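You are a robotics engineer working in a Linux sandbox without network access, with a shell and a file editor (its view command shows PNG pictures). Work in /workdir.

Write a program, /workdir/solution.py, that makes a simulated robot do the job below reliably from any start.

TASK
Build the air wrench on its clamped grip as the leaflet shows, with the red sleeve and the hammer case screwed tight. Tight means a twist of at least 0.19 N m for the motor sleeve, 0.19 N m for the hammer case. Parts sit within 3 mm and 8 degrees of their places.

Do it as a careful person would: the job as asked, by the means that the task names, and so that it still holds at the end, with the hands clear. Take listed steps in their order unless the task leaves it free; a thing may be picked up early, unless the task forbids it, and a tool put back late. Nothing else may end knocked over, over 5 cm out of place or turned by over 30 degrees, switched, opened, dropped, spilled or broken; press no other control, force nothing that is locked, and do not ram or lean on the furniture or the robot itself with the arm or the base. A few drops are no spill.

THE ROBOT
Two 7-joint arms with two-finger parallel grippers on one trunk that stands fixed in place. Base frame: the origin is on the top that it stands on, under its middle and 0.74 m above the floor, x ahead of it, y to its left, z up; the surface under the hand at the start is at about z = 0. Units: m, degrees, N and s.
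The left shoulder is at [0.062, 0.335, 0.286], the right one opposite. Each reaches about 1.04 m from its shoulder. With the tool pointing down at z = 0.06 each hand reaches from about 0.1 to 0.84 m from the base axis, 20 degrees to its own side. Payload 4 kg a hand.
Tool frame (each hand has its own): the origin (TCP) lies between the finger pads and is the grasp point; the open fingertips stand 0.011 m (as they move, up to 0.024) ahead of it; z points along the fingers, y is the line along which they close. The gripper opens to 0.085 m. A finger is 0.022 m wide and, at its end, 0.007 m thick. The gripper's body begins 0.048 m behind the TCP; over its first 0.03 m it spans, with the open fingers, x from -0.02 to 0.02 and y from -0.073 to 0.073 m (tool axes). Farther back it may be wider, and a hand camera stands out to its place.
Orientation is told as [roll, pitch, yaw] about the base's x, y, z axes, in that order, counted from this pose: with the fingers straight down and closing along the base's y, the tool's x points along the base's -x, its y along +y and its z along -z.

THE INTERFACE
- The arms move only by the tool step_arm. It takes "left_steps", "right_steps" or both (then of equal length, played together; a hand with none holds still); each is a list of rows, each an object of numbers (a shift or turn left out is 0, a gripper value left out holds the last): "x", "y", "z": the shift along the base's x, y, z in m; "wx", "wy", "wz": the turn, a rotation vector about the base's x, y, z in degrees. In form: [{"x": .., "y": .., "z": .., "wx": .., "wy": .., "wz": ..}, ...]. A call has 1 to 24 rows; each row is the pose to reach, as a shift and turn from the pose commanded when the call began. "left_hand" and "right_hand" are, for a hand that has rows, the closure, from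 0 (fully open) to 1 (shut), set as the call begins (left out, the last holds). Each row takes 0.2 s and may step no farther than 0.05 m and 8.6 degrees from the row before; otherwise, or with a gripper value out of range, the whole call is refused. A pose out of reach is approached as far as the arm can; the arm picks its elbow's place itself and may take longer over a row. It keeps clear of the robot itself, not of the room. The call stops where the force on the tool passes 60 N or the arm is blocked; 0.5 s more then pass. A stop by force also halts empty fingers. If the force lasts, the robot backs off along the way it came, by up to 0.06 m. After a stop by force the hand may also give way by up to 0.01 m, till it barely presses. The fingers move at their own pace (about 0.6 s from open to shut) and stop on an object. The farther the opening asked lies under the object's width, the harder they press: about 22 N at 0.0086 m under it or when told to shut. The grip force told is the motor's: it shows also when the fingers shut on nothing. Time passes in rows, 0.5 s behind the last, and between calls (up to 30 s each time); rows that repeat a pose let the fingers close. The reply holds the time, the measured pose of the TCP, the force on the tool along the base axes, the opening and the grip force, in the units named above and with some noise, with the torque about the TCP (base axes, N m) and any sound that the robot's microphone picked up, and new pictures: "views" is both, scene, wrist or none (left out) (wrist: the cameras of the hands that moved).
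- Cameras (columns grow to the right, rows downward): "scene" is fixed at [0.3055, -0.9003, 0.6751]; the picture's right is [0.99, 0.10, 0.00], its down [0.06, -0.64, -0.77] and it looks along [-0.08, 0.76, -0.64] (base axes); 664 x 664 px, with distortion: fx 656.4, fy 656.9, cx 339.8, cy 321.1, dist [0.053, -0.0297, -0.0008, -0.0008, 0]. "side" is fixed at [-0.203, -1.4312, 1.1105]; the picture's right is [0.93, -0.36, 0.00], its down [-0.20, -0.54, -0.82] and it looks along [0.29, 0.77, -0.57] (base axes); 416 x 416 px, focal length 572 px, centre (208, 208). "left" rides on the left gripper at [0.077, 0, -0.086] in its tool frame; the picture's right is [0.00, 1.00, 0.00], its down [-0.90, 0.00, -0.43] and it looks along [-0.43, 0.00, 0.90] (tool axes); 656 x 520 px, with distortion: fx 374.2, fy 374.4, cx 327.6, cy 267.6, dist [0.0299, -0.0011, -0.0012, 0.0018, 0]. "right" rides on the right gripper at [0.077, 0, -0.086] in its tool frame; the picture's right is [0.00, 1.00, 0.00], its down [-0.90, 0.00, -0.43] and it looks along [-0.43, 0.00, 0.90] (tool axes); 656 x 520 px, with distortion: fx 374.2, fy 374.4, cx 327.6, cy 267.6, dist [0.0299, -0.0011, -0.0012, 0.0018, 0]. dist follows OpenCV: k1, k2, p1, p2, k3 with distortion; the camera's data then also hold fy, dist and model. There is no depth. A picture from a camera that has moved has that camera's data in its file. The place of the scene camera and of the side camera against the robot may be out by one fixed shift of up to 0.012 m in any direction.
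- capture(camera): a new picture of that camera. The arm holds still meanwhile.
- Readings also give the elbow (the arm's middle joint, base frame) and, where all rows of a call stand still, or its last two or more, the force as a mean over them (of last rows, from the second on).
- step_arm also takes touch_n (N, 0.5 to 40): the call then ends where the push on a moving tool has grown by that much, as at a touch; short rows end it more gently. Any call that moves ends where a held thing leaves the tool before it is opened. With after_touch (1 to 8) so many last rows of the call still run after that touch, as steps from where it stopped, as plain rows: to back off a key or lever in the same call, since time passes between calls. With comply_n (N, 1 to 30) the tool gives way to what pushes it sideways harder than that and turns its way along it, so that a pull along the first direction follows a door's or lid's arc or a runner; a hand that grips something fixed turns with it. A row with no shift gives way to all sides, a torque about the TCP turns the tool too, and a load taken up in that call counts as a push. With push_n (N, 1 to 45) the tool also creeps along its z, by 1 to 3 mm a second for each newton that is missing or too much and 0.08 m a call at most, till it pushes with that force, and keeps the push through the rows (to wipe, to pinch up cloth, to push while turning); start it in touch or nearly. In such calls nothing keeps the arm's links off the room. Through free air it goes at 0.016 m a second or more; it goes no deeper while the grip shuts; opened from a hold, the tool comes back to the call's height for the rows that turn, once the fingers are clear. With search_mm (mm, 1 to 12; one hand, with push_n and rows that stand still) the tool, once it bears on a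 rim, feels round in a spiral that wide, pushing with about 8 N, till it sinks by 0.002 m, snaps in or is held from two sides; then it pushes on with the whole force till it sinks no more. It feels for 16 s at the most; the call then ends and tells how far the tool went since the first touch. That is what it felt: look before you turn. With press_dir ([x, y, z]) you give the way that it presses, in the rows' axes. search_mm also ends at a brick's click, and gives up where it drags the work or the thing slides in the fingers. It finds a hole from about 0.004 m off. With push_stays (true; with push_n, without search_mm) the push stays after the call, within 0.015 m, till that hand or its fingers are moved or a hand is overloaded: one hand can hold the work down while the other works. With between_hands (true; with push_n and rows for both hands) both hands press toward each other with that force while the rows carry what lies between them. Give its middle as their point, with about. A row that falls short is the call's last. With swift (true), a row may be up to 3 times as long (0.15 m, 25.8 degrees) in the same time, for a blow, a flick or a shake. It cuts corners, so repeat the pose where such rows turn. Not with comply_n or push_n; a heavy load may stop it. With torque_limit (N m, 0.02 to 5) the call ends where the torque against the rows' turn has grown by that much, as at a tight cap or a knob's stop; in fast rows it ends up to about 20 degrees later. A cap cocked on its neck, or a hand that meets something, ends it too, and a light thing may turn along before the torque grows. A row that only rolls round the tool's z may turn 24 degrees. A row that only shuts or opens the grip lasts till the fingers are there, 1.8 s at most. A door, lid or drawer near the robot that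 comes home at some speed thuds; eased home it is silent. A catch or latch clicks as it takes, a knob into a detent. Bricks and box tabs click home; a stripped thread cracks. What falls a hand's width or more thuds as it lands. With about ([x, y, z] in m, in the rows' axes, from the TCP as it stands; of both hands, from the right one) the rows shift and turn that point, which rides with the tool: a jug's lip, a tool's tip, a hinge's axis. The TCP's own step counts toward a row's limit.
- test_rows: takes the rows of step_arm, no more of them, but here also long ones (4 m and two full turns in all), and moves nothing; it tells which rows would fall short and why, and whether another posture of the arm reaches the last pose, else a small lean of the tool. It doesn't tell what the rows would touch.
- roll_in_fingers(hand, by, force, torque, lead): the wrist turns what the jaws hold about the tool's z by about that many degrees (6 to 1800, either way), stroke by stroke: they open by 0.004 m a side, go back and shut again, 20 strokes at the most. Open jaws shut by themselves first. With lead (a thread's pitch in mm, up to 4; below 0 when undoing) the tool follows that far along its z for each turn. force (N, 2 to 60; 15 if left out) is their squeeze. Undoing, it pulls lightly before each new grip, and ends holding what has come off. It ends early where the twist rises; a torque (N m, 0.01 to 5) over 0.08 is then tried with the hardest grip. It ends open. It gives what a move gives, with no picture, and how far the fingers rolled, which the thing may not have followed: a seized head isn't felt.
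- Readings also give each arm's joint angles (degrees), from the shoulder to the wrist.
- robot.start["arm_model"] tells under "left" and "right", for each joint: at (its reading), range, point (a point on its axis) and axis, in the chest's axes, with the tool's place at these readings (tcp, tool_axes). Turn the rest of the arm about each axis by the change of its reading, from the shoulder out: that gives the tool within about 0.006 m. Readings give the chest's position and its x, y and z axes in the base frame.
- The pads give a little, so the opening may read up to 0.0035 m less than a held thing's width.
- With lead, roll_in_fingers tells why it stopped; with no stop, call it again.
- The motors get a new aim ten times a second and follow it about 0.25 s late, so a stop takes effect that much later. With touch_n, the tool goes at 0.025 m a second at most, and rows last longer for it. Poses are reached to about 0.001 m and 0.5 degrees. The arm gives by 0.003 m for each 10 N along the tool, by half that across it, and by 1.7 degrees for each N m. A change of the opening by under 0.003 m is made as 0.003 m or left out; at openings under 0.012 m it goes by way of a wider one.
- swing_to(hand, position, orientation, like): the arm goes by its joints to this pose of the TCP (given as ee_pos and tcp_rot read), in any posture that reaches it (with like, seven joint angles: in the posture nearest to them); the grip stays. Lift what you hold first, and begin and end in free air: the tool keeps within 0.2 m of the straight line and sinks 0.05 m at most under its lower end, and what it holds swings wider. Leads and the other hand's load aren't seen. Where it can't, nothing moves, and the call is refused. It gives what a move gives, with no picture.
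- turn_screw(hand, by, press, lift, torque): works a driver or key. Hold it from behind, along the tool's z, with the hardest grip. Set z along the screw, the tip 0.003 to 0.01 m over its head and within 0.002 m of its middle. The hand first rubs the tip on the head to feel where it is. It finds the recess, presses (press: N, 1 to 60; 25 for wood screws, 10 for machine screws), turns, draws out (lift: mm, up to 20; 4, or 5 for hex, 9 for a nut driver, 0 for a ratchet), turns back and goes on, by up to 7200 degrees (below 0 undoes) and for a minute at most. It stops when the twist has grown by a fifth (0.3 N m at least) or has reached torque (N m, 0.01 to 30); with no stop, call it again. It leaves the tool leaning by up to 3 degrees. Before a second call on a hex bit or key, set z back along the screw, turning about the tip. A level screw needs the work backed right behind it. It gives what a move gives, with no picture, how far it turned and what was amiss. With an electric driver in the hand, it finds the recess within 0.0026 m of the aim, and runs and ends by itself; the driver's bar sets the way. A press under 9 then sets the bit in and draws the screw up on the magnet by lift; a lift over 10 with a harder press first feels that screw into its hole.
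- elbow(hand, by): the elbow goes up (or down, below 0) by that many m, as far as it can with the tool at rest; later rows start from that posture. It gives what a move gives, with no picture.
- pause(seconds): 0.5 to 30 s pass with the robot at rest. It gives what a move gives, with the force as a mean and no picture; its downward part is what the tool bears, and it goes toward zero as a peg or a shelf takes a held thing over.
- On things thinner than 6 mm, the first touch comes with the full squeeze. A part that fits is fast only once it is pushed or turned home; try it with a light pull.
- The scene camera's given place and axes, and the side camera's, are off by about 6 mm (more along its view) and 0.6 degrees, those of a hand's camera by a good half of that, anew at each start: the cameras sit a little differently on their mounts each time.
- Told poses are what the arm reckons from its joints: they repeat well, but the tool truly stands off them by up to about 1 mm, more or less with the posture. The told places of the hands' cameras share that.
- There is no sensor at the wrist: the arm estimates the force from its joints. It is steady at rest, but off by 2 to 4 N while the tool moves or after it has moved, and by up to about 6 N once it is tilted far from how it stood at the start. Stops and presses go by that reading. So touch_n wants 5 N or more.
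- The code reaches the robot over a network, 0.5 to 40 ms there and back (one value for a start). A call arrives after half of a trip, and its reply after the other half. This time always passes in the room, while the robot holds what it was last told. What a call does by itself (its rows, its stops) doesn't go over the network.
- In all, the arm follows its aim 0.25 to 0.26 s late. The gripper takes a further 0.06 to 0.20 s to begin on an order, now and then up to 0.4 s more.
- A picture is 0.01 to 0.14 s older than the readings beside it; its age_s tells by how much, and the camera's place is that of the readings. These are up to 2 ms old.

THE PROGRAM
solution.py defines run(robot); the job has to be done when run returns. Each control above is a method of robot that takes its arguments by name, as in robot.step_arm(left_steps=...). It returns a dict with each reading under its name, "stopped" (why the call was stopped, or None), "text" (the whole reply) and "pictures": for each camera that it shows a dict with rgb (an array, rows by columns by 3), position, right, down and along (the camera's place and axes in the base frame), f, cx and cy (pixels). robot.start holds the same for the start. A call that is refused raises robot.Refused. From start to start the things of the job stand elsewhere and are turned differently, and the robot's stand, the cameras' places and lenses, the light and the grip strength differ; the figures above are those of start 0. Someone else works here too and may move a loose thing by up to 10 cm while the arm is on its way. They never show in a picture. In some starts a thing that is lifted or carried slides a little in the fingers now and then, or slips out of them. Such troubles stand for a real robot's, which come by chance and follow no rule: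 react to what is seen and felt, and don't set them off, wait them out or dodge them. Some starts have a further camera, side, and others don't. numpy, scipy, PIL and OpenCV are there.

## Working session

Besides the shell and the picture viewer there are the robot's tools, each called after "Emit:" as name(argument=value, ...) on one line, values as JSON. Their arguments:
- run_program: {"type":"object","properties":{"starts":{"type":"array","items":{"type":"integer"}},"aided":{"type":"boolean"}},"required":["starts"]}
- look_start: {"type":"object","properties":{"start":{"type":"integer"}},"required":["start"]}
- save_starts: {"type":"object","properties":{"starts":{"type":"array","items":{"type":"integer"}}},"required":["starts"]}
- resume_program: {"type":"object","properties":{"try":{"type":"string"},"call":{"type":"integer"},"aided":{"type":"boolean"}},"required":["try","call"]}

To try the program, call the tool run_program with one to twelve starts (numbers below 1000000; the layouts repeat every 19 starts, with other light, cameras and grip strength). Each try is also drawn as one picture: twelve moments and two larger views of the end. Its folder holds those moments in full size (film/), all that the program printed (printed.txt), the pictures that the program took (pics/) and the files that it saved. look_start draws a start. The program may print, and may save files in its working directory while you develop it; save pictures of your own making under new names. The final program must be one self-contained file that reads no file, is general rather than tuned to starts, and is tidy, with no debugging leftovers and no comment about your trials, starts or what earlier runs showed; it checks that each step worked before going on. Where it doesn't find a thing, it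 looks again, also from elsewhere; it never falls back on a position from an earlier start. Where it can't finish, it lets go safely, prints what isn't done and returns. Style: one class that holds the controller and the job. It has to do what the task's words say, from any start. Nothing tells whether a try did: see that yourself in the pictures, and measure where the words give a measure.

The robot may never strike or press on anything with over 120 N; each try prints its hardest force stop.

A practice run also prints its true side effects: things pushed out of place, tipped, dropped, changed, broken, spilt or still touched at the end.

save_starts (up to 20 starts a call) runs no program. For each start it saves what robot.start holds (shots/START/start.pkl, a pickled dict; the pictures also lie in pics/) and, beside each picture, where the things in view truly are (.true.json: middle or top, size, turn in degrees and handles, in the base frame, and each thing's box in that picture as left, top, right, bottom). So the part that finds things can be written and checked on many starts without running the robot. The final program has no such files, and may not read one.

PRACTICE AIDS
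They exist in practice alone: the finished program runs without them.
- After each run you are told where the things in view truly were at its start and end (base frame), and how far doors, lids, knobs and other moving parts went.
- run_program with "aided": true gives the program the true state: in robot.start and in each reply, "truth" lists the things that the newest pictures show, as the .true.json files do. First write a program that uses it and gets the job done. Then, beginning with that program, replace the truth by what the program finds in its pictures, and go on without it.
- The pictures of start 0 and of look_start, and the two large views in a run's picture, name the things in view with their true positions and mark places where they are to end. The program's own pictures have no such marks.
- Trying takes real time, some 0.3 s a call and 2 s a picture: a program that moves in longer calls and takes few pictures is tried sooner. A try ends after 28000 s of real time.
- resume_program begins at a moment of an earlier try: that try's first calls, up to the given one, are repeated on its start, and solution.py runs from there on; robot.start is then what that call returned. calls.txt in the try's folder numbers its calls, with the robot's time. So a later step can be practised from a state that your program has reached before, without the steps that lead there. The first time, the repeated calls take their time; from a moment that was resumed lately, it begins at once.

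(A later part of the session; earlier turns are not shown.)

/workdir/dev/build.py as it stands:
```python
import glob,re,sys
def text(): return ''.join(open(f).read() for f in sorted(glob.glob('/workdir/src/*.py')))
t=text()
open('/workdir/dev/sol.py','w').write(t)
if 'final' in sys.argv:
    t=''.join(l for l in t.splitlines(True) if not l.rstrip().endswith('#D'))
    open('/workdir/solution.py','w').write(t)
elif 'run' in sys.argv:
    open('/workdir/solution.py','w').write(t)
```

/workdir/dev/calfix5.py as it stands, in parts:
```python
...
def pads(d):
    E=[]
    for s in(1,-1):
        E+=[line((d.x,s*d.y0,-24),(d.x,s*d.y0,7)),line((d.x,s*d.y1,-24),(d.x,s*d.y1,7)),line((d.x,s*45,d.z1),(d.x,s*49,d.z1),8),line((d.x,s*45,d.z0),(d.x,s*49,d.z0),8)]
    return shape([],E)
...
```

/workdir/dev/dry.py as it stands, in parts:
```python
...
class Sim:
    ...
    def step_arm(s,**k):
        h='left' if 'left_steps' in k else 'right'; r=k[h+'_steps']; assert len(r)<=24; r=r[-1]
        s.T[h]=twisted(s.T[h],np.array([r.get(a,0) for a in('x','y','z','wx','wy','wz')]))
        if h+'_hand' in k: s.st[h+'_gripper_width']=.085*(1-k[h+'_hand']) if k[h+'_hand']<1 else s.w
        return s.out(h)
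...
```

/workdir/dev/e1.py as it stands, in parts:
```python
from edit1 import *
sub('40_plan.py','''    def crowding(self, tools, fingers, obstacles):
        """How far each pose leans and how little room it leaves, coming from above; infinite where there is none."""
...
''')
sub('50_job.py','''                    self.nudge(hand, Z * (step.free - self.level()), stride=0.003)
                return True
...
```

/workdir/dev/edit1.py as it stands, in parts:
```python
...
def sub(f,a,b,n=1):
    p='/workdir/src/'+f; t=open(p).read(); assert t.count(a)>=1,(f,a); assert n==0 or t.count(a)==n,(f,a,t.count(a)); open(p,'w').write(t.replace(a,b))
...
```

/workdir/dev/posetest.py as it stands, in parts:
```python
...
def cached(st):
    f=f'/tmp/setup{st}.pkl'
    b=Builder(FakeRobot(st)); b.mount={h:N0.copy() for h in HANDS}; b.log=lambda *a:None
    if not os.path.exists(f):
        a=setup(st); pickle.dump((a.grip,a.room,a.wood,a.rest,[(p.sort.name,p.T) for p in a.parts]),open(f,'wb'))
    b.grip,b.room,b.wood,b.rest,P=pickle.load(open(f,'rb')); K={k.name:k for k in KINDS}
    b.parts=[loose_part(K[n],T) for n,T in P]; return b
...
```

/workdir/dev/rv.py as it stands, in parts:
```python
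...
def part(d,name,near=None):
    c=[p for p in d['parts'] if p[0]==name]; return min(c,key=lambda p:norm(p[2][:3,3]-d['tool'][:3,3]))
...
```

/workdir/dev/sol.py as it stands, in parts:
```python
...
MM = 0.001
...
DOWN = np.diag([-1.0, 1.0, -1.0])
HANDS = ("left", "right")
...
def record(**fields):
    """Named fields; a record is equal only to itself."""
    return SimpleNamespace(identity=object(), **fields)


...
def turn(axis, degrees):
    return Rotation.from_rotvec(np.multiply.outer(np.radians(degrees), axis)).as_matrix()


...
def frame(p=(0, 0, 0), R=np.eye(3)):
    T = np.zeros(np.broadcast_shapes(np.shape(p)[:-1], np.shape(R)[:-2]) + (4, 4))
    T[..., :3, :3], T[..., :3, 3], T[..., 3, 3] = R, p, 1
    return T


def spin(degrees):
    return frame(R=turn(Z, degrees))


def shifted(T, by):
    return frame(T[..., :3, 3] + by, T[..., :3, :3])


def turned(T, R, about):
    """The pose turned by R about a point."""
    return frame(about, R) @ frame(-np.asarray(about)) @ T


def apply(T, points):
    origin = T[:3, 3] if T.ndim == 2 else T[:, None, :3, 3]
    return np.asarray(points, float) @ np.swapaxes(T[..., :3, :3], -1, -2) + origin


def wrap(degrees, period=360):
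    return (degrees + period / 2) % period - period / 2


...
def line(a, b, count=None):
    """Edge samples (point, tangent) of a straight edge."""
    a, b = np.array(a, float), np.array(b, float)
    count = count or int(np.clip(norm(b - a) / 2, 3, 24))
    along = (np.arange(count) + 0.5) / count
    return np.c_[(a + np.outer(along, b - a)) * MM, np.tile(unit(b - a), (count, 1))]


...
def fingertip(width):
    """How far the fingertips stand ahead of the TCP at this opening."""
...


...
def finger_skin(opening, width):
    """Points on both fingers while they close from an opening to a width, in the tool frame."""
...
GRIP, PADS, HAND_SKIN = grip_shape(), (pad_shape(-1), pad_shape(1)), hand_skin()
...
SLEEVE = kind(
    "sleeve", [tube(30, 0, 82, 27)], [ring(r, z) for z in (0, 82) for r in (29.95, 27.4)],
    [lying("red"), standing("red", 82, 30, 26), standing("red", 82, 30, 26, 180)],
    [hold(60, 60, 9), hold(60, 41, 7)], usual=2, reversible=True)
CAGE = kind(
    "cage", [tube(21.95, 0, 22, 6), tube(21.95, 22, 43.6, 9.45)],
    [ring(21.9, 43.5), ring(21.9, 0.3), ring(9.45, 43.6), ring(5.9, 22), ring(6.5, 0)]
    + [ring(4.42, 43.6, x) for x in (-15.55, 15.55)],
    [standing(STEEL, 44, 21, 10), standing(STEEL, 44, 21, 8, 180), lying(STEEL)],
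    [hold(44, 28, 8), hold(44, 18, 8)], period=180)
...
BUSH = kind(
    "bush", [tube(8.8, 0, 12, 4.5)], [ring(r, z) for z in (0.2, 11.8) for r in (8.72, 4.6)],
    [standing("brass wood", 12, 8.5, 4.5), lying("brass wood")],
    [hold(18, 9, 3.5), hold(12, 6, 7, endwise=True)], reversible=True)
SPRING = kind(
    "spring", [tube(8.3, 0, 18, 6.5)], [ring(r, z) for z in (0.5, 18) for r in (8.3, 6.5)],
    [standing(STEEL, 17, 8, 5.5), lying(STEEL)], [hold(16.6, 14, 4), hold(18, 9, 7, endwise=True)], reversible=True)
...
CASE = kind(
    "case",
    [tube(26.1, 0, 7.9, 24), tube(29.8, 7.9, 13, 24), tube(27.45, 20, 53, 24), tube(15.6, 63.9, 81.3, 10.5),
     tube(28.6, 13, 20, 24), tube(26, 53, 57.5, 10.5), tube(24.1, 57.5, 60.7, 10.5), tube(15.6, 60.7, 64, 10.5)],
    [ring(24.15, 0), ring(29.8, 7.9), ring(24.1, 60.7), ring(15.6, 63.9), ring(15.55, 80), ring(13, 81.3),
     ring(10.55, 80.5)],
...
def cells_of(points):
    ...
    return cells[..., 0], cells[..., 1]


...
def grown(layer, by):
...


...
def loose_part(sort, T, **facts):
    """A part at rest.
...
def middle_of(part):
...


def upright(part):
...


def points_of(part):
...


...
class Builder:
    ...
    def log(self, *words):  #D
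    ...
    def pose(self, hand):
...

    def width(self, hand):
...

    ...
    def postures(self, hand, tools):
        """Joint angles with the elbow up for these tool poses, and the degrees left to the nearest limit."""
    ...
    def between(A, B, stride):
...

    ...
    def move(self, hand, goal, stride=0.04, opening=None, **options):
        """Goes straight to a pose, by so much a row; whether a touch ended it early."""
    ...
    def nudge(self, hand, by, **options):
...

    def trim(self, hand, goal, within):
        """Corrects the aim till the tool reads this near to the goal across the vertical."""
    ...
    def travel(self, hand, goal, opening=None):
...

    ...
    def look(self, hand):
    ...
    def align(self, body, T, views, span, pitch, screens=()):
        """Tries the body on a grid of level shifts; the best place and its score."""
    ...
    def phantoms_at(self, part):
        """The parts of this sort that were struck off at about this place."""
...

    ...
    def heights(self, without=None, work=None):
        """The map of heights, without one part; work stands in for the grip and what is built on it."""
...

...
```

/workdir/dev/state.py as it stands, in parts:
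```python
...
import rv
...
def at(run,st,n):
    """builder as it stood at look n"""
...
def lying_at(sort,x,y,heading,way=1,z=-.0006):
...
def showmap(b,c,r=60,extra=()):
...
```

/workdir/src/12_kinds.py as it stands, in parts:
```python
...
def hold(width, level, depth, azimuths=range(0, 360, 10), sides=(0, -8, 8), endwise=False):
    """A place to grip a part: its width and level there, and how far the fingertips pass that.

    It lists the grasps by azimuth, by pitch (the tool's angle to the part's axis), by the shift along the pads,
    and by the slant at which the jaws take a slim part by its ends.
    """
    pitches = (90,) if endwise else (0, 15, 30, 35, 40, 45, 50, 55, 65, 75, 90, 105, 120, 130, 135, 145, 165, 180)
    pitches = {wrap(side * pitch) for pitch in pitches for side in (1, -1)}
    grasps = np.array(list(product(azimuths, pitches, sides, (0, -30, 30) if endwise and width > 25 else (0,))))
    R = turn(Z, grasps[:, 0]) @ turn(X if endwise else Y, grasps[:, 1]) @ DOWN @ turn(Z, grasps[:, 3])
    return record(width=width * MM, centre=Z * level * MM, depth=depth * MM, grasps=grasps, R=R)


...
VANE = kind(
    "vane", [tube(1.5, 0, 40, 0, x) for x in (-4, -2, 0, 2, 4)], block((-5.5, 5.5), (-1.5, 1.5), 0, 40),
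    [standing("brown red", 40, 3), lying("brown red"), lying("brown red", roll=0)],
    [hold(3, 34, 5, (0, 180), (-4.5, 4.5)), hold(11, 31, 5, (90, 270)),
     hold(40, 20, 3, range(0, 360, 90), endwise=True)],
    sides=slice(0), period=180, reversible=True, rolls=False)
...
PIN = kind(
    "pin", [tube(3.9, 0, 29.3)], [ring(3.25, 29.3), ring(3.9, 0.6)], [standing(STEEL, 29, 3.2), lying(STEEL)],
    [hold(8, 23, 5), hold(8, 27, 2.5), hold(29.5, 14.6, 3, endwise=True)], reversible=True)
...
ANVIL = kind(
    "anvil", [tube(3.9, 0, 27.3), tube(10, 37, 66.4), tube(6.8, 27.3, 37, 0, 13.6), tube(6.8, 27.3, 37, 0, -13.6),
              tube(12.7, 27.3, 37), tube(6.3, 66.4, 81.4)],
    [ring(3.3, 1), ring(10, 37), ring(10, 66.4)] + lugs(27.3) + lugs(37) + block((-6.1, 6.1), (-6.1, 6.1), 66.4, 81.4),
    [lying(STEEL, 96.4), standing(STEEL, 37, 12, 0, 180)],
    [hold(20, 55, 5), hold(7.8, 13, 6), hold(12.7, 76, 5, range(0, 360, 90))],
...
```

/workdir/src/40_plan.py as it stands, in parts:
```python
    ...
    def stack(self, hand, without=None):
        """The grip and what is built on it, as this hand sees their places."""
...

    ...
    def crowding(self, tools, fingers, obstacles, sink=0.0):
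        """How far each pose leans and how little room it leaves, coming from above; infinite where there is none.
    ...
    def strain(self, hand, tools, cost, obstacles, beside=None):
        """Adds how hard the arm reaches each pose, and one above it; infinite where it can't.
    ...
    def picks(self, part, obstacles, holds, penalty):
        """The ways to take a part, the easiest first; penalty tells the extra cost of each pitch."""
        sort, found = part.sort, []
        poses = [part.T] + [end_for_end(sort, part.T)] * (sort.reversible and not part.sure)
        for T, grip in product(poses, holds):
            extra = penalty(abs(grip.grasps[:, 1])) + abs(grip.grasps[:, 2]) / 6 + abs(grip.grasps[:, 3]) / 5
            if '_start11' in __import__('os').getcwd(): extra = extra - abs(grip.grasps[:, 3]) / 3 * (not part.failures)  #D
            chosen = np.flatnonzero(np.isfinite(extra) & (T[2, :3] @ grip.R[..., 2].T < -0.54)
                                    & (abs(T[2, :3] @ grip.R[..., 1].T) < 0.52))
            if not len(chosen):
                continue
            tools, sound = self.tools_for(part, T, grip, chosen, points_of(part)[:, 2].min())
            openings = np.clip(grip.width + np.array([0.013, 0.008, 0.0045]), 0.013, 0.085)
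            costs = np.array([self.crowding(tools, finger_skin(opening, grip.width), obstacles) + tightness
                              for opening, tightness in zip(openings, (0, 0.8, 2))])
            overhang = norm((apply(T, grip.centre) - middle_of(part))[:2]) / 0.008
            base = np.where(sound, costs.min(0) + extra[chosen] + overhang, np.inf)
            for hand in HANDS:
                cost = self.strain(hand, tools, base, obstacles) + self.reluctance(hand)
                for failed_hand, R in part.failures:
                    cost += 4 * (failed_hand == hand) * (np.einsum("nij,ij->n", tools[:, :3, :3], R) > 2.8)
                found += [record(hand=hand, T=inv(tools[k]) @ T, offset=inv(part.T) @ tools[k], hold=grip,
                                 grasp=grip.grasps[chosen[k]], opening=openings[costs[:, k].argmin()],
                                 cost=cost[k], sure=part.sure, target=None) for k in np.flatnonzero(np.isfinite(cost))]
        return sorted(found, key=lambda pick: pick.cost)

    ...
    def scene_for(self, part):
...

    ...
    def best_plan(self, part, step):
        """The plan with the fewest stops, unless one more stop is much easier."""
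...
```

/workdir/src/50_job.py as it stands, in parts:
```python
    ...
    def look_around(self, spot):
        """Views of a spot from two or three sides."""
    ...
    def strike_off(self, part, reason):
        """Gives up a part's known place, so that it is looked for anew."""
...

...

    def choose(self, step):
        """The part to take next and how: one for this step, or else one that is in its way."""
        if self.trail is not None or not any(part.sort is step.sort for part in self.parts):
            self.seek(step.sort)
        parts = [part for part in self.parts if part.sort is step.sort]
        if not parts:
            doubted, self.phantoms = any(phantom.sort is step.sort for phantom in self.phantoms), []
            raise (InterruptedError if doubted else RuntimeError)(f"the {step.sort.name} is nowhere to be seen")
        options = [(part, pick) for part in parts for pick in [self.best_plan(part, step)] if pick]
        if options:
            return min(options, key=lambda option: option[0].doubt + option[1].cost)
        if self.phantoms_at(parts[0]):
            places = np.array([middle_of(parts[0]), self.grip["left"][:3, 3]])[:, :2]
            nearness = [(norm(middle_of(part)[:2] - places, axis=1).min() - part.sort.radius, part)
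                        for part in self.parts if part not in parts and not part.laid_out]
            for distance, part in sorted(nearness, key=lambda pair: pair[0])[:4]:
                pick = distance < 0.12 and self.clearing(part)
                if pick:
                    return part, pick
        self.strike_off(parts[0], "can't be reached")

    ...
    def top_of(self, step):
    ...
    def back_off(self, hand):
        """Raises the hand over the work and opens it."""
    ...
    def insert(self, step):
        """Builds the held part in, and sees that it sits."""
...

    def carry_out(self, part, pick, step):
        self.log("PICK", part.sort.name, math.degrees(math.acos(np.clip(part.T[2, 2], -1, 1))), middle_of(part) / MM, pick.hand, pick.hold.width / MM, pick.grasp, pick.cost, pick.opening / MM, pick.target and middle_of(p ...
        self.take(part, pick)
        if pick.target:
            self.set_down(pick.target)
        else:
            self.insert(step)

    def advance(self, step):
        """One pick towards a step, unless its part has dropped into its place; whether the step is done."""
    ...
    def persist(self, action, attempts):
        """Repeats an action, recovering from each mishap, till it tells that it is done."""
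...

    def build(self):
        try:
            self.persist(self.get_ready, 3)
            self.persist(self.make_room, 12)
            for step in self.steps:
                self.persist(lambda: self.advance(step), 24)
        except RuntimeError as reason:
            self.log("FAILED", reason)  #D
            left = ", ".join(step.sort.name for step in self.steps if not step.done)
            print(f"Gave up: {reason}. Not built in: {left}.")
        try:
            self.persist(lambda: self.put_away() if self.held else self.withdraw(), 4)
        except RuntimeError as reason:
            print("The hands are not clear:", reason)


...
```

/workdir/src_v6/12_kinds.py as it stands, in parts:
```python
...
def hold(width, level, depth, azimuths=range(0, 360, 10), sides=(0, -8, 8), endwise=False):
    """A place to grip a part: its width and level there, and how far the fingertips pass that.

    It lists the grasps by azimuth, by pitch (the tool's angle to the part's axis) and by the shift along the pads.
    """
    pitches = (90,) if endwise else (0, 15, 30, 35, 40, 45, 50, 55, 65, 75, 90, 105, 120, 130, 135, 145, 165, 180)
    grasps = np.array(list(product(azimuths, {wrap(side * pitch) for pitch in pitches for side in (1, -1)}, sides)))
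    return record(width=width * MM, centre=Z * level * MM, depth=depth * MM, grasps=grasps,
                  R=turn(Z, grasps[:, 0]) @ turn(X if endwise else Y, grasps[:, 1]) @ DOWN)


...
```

```bash
cd /workdir/dev; cat > /tmp/e.py <<'EOF'
import sys; sys.path.insert(0,'/workdir/dev')
from edit1 import *
sub('12_kinds.py','''    It lists the grasps by azimuth, by pitch (the tool's angle to the part's axis), by the shift along the pads,
    and by the slant at which the jaws take a slim part by its ends.
    """
    pitches = (90,) if endwise else (0, 15, 30, 35, 40, 45, 50, 55, 65, 75, 90, 105, 120, 130, 135, 145, 165, 180)
    pitches = {wrap(side * pitch) for pitch in pitches for side in (1, -1)}
    grasps = np.array(list(product(azimuths, pitches, sides, (0, -30, 30) if endwise and width > 25 else (0,))))
    R = turn(Z, grasps[:, 0]) @ turn(X if endwise else Y, grasps[:, 1]) @ DOWN @ turn(Z, grasps[:, 3])
    return record(width=width * MM, centre=Z * level * MM, depth=depth * MM, grasps=grasps, R=R)
''','''    It lists the grasps by azimuth, by pitch (the tool's angle to the part's axis) and by the shift along the pads.
    """
    pitches = (90,) if endwise else (0, 15, 30, 35, 40, 45, 50, 55, 65, 75, 90, 105, 120, 130, 135, 145, 165, 180)
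    grasps = np.array(list(product(azimuths, {wrap(side * pitch) for pitch in pitches for side in (1, -1)}, sides)))
    return record(width=width * MM, centre=Z * level * MM, depth=depth * MM, grasps=grasps,
                  R=turn(Z, grasps[:, 0]) @ turn(X if endwise else Y, grasps[:, 1]) @ DOWN)
''')
sub('40_plan.py'," + abs(grip.grasps[:, 3]) / 5\n            if '_start11' in __import__('os').getcwd(): extra = extra - abs(grip.grasps[:, 3]) / 3 * (not part.failures)  #D\n","\n")
p='/workdir/src/40_plan.py'; t=open(p).read().rstrip('\n')+'''

    def raking(self, part):
        """The easiest stroke by which the shut fingertips draw a low part out into the open, if there is one."""
        points, scene, fingers = points_of(part)[::5], self.scene_for(part), finger_skin(0, 0)
        yaws, leans = np.array(list(product(range(0, 360, 15), (-30, -15, -2, 2, 15, 30)))).T
        on_edge = frame(np.outer(np.sign(leans), X * 0.01) - Z * fingertip(0))
        spots = apply(part.T, np.outer((0.5, 0.2, 0.8), Z * part.sort.height))
        tools = (frame(spots[:, None], turn(Z, yaws) @ turn(Y, leans) @ DOWN) @ on_edge).reshape(-1, 4, 4)
        start = self.crowding(tools, fingers, scene.bench) + np.repeat((0, 1, 1), len(yaws))
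        strokes = []
        for hand in HANDS:
            reach = self.strain(hand, tools, start, scene.bench)
            best = np.argsort(reach)[:30]
            for way in turn(Z, np.arange(0, 360, 20)) @ (X * 0.05):
                path = np.outer(np.linspace(0.1, 1, 7), way)
                cost = (reach[best] + 60 * (scene.bench.maps[0][cells_of(points + path[:, None])] > 0).mean()
                        + 8 * (scene.open.maps[18][cells_of(points + way)] > 0).mean()
                        + np.mean([self.crowding(shifted(tools[best], by), fingers, scene.bench) for by in path], 0))
                strokes.append(record(hand=hand, tool=tools[best[cost.argmin()]], way=way, cost=cost.min()))
        return min((stroke for stroke in strokes if stroke.cost < 40), key=lambda stroke: stroke.cost, default=None)
'''
open(p,'w').write(t+'\n')
sub('50_job.py','''    def choose(self, step):
''','''    def rake(self, part):
        """Draws a low part that no grasp reaches out into the open; whether there was a way to."""
        low = np.ptp(points_of(part)[:, 2]) < 0.02
        shut_in = not self.picks(part, self.scene_for(part).bench, part.sort.holds, np.zeros_like)
        shut_in = shut_in or self.force_rake(part)  #D
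        stroke = low and shut_in and self.raking(part)
        if not stroke:
            return False
        hand = stroke.hand
        self.log("RAKE", part.sort.name, middle_of(part) / MM, hand, stroke.cost, stroke.way / MM, stroke.tool[:3, 3] / MM, stroke.tool[:3, 2])  #D
        self.nudge(hand, 0, opening=0)
        self.travel(hand, shifted(stroke.tool, Z * 0.03))
        self.look(hand)  #D
        self.nudge(hand, -Z * 0.036, stride=0.002, touch_n=7)
        self.log("  on", (self.pose(hand)[:3, 3] - stroke.tool[:3, 3]) / MM, np.array(self.state[hand + "_ft_force"]))  #D
        rows = self.rows(hand, self.between(self.aim[hand], shifted(self.aim[hand], stroke.way), 0.004))
        self.state = self.robot.step_arm(**{hand + "_steps": rows}, push_n=8, press_dir=[0, 0, -1])
        self.aim[hand] = self.pose(hand)
        self.log("  drawn", (self.pose(hand)[:3, 3] - stroke.tool[:3, 3]) / MM, np.array(self.state[hand + "_ft_force"]), self.state["stopped"])  #D
        self.nudge(hand, Z * 0.03, stride=0.005)
        return True

    def force_rake(self, part):  #D
        import os  #D
        return "_start12" in os.getcwd() and not upright(part) and not part.laid_out and np.ptp(points_of(part)[:, 2]) < 0.02 and sum(s.done for s in self.steps) not in self.__dict__.setdefault("raked", set())  #D
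  #D
    def choose(self, step):
''')
sub('50_job.py','''        options = [(part, pick) for part in parts for pick in [self.best_plan(part, step)] if pick]
''','''        for part in parts:  #D
            if self.force_rake(part) and self.rake(part): self.raked.add(sum(s.done for s in self.steps)); self.strike_off(part, "was raked")  #D
        options = [(part, pick) for part in parts for pick in [self.best_plan(part, step)] if pick]
''')
sub('50_job.py','''        if self.phantoms_at(parts[0]):
''','''        if self.phantoms_at(parts[0]) and not self.rake(parts[0]):
''')
sub('50_job.py','''    def carry_out(self, part, pick, step):
''','''    def square_up(self):
        """Turns the anvil back by its square drive if the case has dragged it round; whether it stood in line."""
        step = next(step for step in self.steps if step.sort is ANVIL)
        views = self.look_around(self.top_of(step))
        if not views:
            raise InterruptedError("the anvil is out of sight")
        hand, drive = views[0].hand, ANVIL.holds[2]
        seat, screens = self.grip[hand] @ step.seat, self.stack(hand, step)
        trials = {degrees: self.align(ANVIL, seat @ spin(degrees), views, 0.002, 0.0004, screens)
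                  for degrees in range(-70, 20, 2)}
        off = max(trials, key=lambda degrees: trials[degrees][1])
        self.log("SQUARE", hand, off, trials[off][1], trials[0][1], (trials[off][0][:3, 3] - seat[:3, 3]) / MM)  #D
        if abs(off) <= 4:
            return True
        tools = trials[off][0] @ spin(np.arange(0, 360, 90)) @ frame(drive.centre, DOWN)
        tools = shifted(tools, Z * (fingertip(drive.width) - drive.depth))
        tool = tools[self.postures(hand, tools)[1].argmax()]
        self.travel(hand, shifted(tool, Z * 0.03), 0.03)
        self.trim(hand, tool, 0.0006)
        if not self.nudge(hand, -Z * 0.03, stride=0.005, touch_n=10):
            self.nudge(hand, 0, opening=0)
            self.log("  shut", self.width(hand) / MM, np.array(self.state[hand + "_ft_force"]))  #D
            self.move(hand, turned(self.aim[hand], turn(Z, -off), tool[:3, 3]))
            self.log("  turned", np.array(self.state[hand + "_wrist_torque"]) * 100, np.array(self.state[hand + "_ft_force"]))  #D
            self.nudge(hand, 0, opening=0.03)
        self.back_off(hand)
        raise InterruptedError("the anvil stood out of line")

    def carry_out(self, part, pick, step):
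''')
sub('50_job.py','''                self.persist(lambda: self.advance(step), 24)
''','''                self.skew(step, 1)  #D
                self.persist(lambda: self.advance(step), 24)
                self.skew(step, -1)  #D
            self.persist(self.square_up, 4)
''')
sub('50_job.py','''    def build(self):
''','''    def skew(self, step, sign):  #D
        import os  #D
        if step.sort is ANVIL and "_start12" in os.getcwd(): step.seat = step.seat @ spin(-sign * (8 + 5 * (int(os.getcwd()[-2:]) % 10)))  #D
  #D
    def build(self):
''')
sub('50_job.py','''            left = ", ".join(step.sort.name for step in self.steps if not step.done)
''','''            left = ", ".join(step.sort.name for step in self.steps if not step.done) or "nothing"
''')
EOF
python3 /tmp/e.py; python3 build.py; cat > /tmp/t5.py <<'EOF'
import sys; sys.path.insert(0,'/workdir/dev')
from state import *
import time,re
def lookat(run,st,t):
    L=[l.split() for l in open(f'/workdir/runs/{run:03d}_start{st}/log.txt') if re.match(r'\d+\s+look',l)]
    return [int(l[-1]) for l in L if int(l[0])>=t][0]
for run,st,t,sort in ((19,1104,1060,VANE),(19,1106,590,VANE)):
    b,d=at(run,st,lookat(run,st,t)); p=[p for p in b.parts if p.sort is sort][0]
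    t0=time.time(); k=b.raking(p); print(st,middle_of(p),time.time()-t0,k and (k.hand,k.cost,k.way,k.tool.round(3)))
    if st==1104: showmap(b,middle_of(p)[:2]/MM); a=cv2.imread('/workdir/my/a.png')
showmap(b,middle_of(p)[:2]/MM); cv2.imwrite('/workdir/my/a.png',np.hstack([a,cv2.imread('/workdir/my/a.png')]))
b,d=at(18,1000,131); p=lying_at(PIN,513.3,186.9,71,1); b.parts.append(p); k=b.raking(p); print(k and (k.hand,k.cost,k.way,k.tool.round(3)))
EOF
python3 /tmp/t5.py
```

```text
1104 [0.49 0.14 0.  ] 0.32386207580566406 None
1106 [ 0.27 -0.04  0.01] 0.31397247314453125 None
None
```

View /workdir/my/a.png

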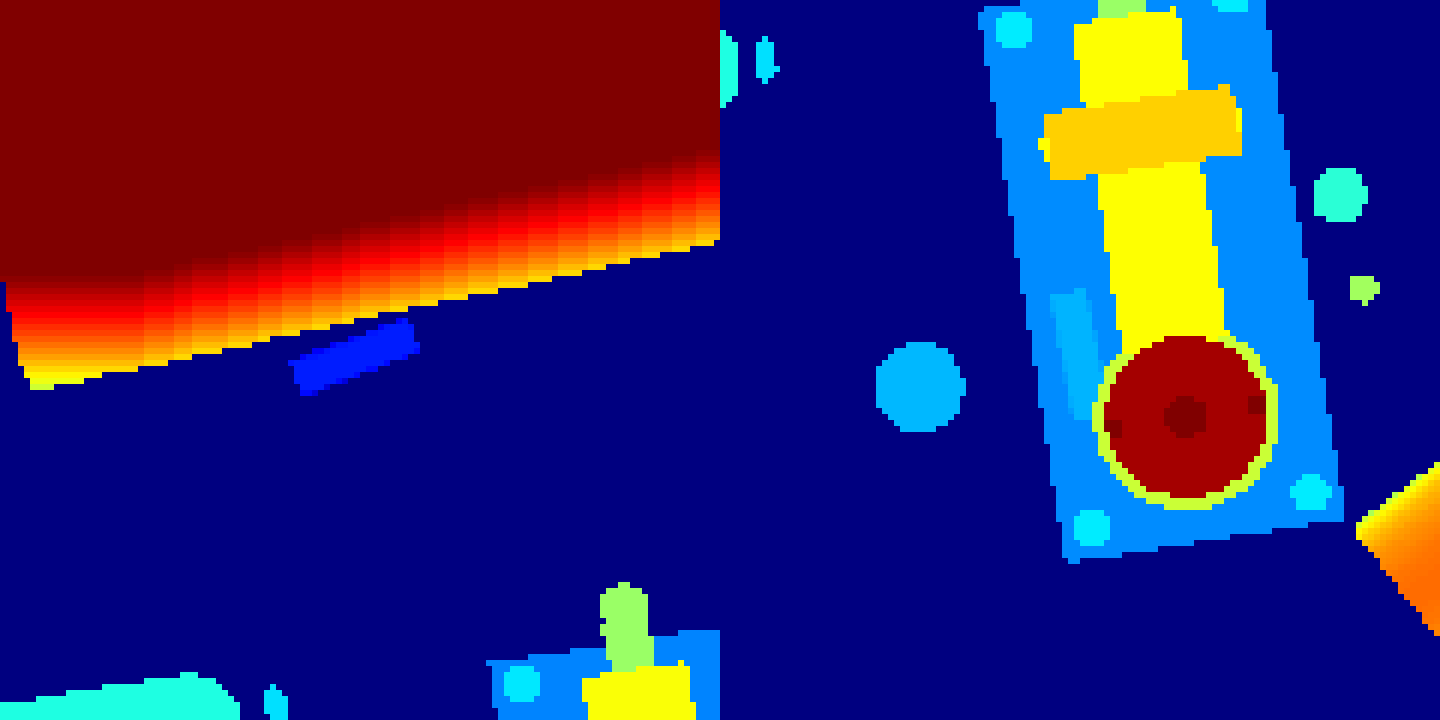

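```bash
cd /workdir/dev; cat > /tmp/t6.py <<'EOF'
import sys; sys.path.insert(0,'/workdir/dev')
from state import *
import time,re
def lookat(run,st,t):
    L=[l.split() for l in open(f'/workdir/runs/{run:03d}_start{st}/log.txt') if re.match(r'\d+\s+look',l)]
    return [int(l[-1]) for l in L if int(l[0])>=t][0]
for run,st,t,sort in ((19,1104,1060,VANE),(19,1106,590,VANE)):
    self,d=at(run,st,lookat(run,st,t)); part=[p for p in self.parts if p.sort is sort][0]
    points, scene, fingers = points_of(part)[::5], self.scene_for(part), finger_skin(0, 0)
    yaws, leans = np.array(list(product(range(0, 360, 15), (-30, -15, -2, 2, 15, 30)))).T
    on_edge = frame(np.outer(np.sign(leans), X * 0.01) - Z * fingertip(0))
    spots = apply(part.T, np.outer((0.5, 0.2, 0.8), Z * part.sort.height))
    tools = (frame(spots[:, None], turn(Z, yaws) @ turn(Y, leans) @ DOWN) @ on_edge).reshape(-1, 4, 4)
    start = self.crowding(tools, fingers, scene.bench)
    F=apply(tools,fingers); H=apply(tools,HAND_SKIN)
    ff=(F[...,2]<scene.bench.maps[0][cells_of(F)]).sum(1); hf=(H[...,2]<scene.bench.maps[5][cells_of(H)]+.003).sum(1)
    print(st,np.isfinite(start).sum(),F[...,2].min(1).round(4)[:6],scene.bench.floor,(ff==0).sum(),(hf==0).sum(),((ff==0)&(hf==0)).sum())
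    for k in np.argsort(ff+hf)[:5]: print(k//len(yaws),yaws[k%len(yaws)],leans[k%len(yaws)],ff[k],hf[k])
EOF
python3 /tmp/t6.py
```

```text
1104 0 [0. 0. 0. 0. 0. 0.] -0.0005999999999999995 2 39 0
2 0 2 1 7
2 15 2 0 8
0 15 2 2 8
2 30 2 4 8
0 0 2 4 9
1106 0 [0.01 0.01 0.01 0.01 0.01 0.01] 0.0064 18 56 0
2 75 -2 0 2
2 255 2 0 3
2 210 2 0 3
2 195 -30 4 0
2 240 2 0 4
```

```bash
cd /workdir/dev; cat > /tmp/e.py <<'EOF'
import sys; sys.path.insert(0,'/workdir/dev')
from edit1 import *
sub('40_plan.py','''        yaws, leans = np.array(list(product(range(0, 360, 15), (-30, -15, -2, 2, 15, 30)))).T
        on_edge = frame(np.outer(np.sign(leans), X * 0.01) - Z * fingertip(0))
        spots = apply(part.T, np.outer((0.5, 0.2, 0.8), Z * part.sort.height))
        tools = (frame(spots[:, None], turn(Z, yaws) @ turn(Y, leans) @ DOWN) @ on_edge).reshape(-1, 4, 4)
        start = self.crowding(tools, fingers, scene.bench) + np.repeat((0, 1, 1), len(yaws))
''','''        leans = np.vstack([turn(Y, (0, -6, 6, -20, 20)), turn(X, (-12, 12, -28, 28))])
        spots = apply(part.T, np.outer((0.5, 0.2, 0.8), Z * part.sort.height))
        tools = np.vstack([frame(spot, turn(Z, yaw) @ leans @ DOWN) @ frame(edge - Z * fingertip(0))
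                           for spot in spots for yaw in range(0, 360, 15)
                           for edge in (X * 0.01, -X * 0.01, Y * 0.006, -Y * 0.006)])
        start = self.crowding(tools, fingers, scene.bench) + np.repeat((0, 1, 1), len(tools) // 3)
''')
EOF
python3 /tmp/e.py; python3 build.py; python3 /tmp/t5.py
```

```text
1104 [0.49 0.14 0.  ] 0.47791576385498047 ('left', np.float64(2.604434088256066), array([-0.05,  0.  ,  0.  ]), array([[-0.96, -0.26,  0.1 ,  0.48],
       [-0.26,  0.97,  0.03,  0.14],
       [-0.1 ,  0.  , -0.99,  0.02],
       [ 0.  ,  0.  ,  0.  ,  1.  ]]))
1106 [ 0.27 -0.04  0.01] 0.415708065032959 ('left', np.float64(8.650144112804417), array([0.03, 0.04, 0.  ]), array([[-0.  , -1.  , -0.  ,  0.28],
       [-0.99,  0.  , -0.1 , -0.02],
       [ 0.1 ,  0.  , -0.99,  0.03],
       [ 0.  ,  0.  ,  0.  ,  1.  ]]))
('right', np.float64(2.645813315273863), array([-0.05,  0.02,  0.  ]), array([[-0.99,  0.  ,  0.1 ,  0.5 ],
       [ 0.  ,  1.  ,  0.  ,  0.19],
       [-0.1 ,  0.  , -0.99,  0.03],
       [ 0.  ,  0.  ,  0.  ,  1.  ]]))
```

```bash
cd /workdir/dev; cat > /tmp/t3.py <<'EOF'
import sys; sys.path.insert(0,'/workdir/dev')
from posetest import *
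rng=random.Random(2)
for sort,way in ((PIN,1),(VANE,1),(VANE,2),(BUSH,1),(SPRING,1)):
  res=[]
  for n in range(70):
    b=cached(rng.choice((0,3,6))); b.parts=[p for p in b.parts if p.sort in (CASE,ANVIL,SLEEVE,CAGE)]
    for s in b.steps[:6 if sort is VANE else 14]: s.done=True
    fl=b.bench if n%2 else 0.007
    H0=b.heights(); H0=H0*(H0>fl+0.002); H=grown(H0,0.002); H2=grown(H0,0.004); P0=b.heights()
    while True:
        T=frame([rng.uniform(.15,.56),rng.uniform(-.35,.35),fl])@spin(rng.uniform(0,360))@sort.ways[way].T
        p=loose_part(sort,T); c=cells_of(points_of(p))
        if H[c].max()==0 and H2[c].max()>0 and (n%2 or (P0[c]>0).mean()>.7): break
    b.parts.append(p); sc=b.scene_for(p)
    P=b.picks(p,sc.bench,sort.holds,np.zeros_like)
    res.append((n%2,bool(P),bool(P) or bool(b.raking(p))))
  res=np.array(res); print(sort.name,way,'plate',res[res[:,0]==0].mean(0)[1:],'bench',res[res[:,0]==1].mean(0)[1:],flush=True)
EOF
timeout 550 python3 /tmp/t3.py
```

```text
pin 1 plate [0.54 0.94] bench [0.91 1.  ]
vane 1 plate [0.34 0.94] bench [0.91 1.  ]
vane 2 plate [0.34 1.  ] bench [0.86 1.  ]
bush 1 plate [0.57 1.  ] bench [0.89 1.  ]
spring 1 plate [0.57 1.  ] bench [0.97 1.  ]
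```

```bash
cd /workdir/dev; python3 build.py run; timeout 500 python3 dry.py 0 2>&1 | tail -15
```

```text
Trying again: the thread doesn't take the sleeve
Trying again: the thread doesn't take the sleeve
Trying again: the anvil stood out of line
Trying again: the anvil stood out of line
Trying again: the anvil stood out of line
Trying again: the anvil stood out of line
Gave up: the anvil stood out of line. Not built in: nothing.
0 True 109 looks 15s ["MISHAP the thread doesn'", "MISHAP the thread doesn'", '  watch 6.26455869548744', 'MISHAP the anvil stood o', 'MISHAP the anvil stood o', 'MISHAP the anvil stood o', 'MISHAP the anvil stood o', 'FAILED the anvil stood o']
[3, 3, 3, 3, 3]
```

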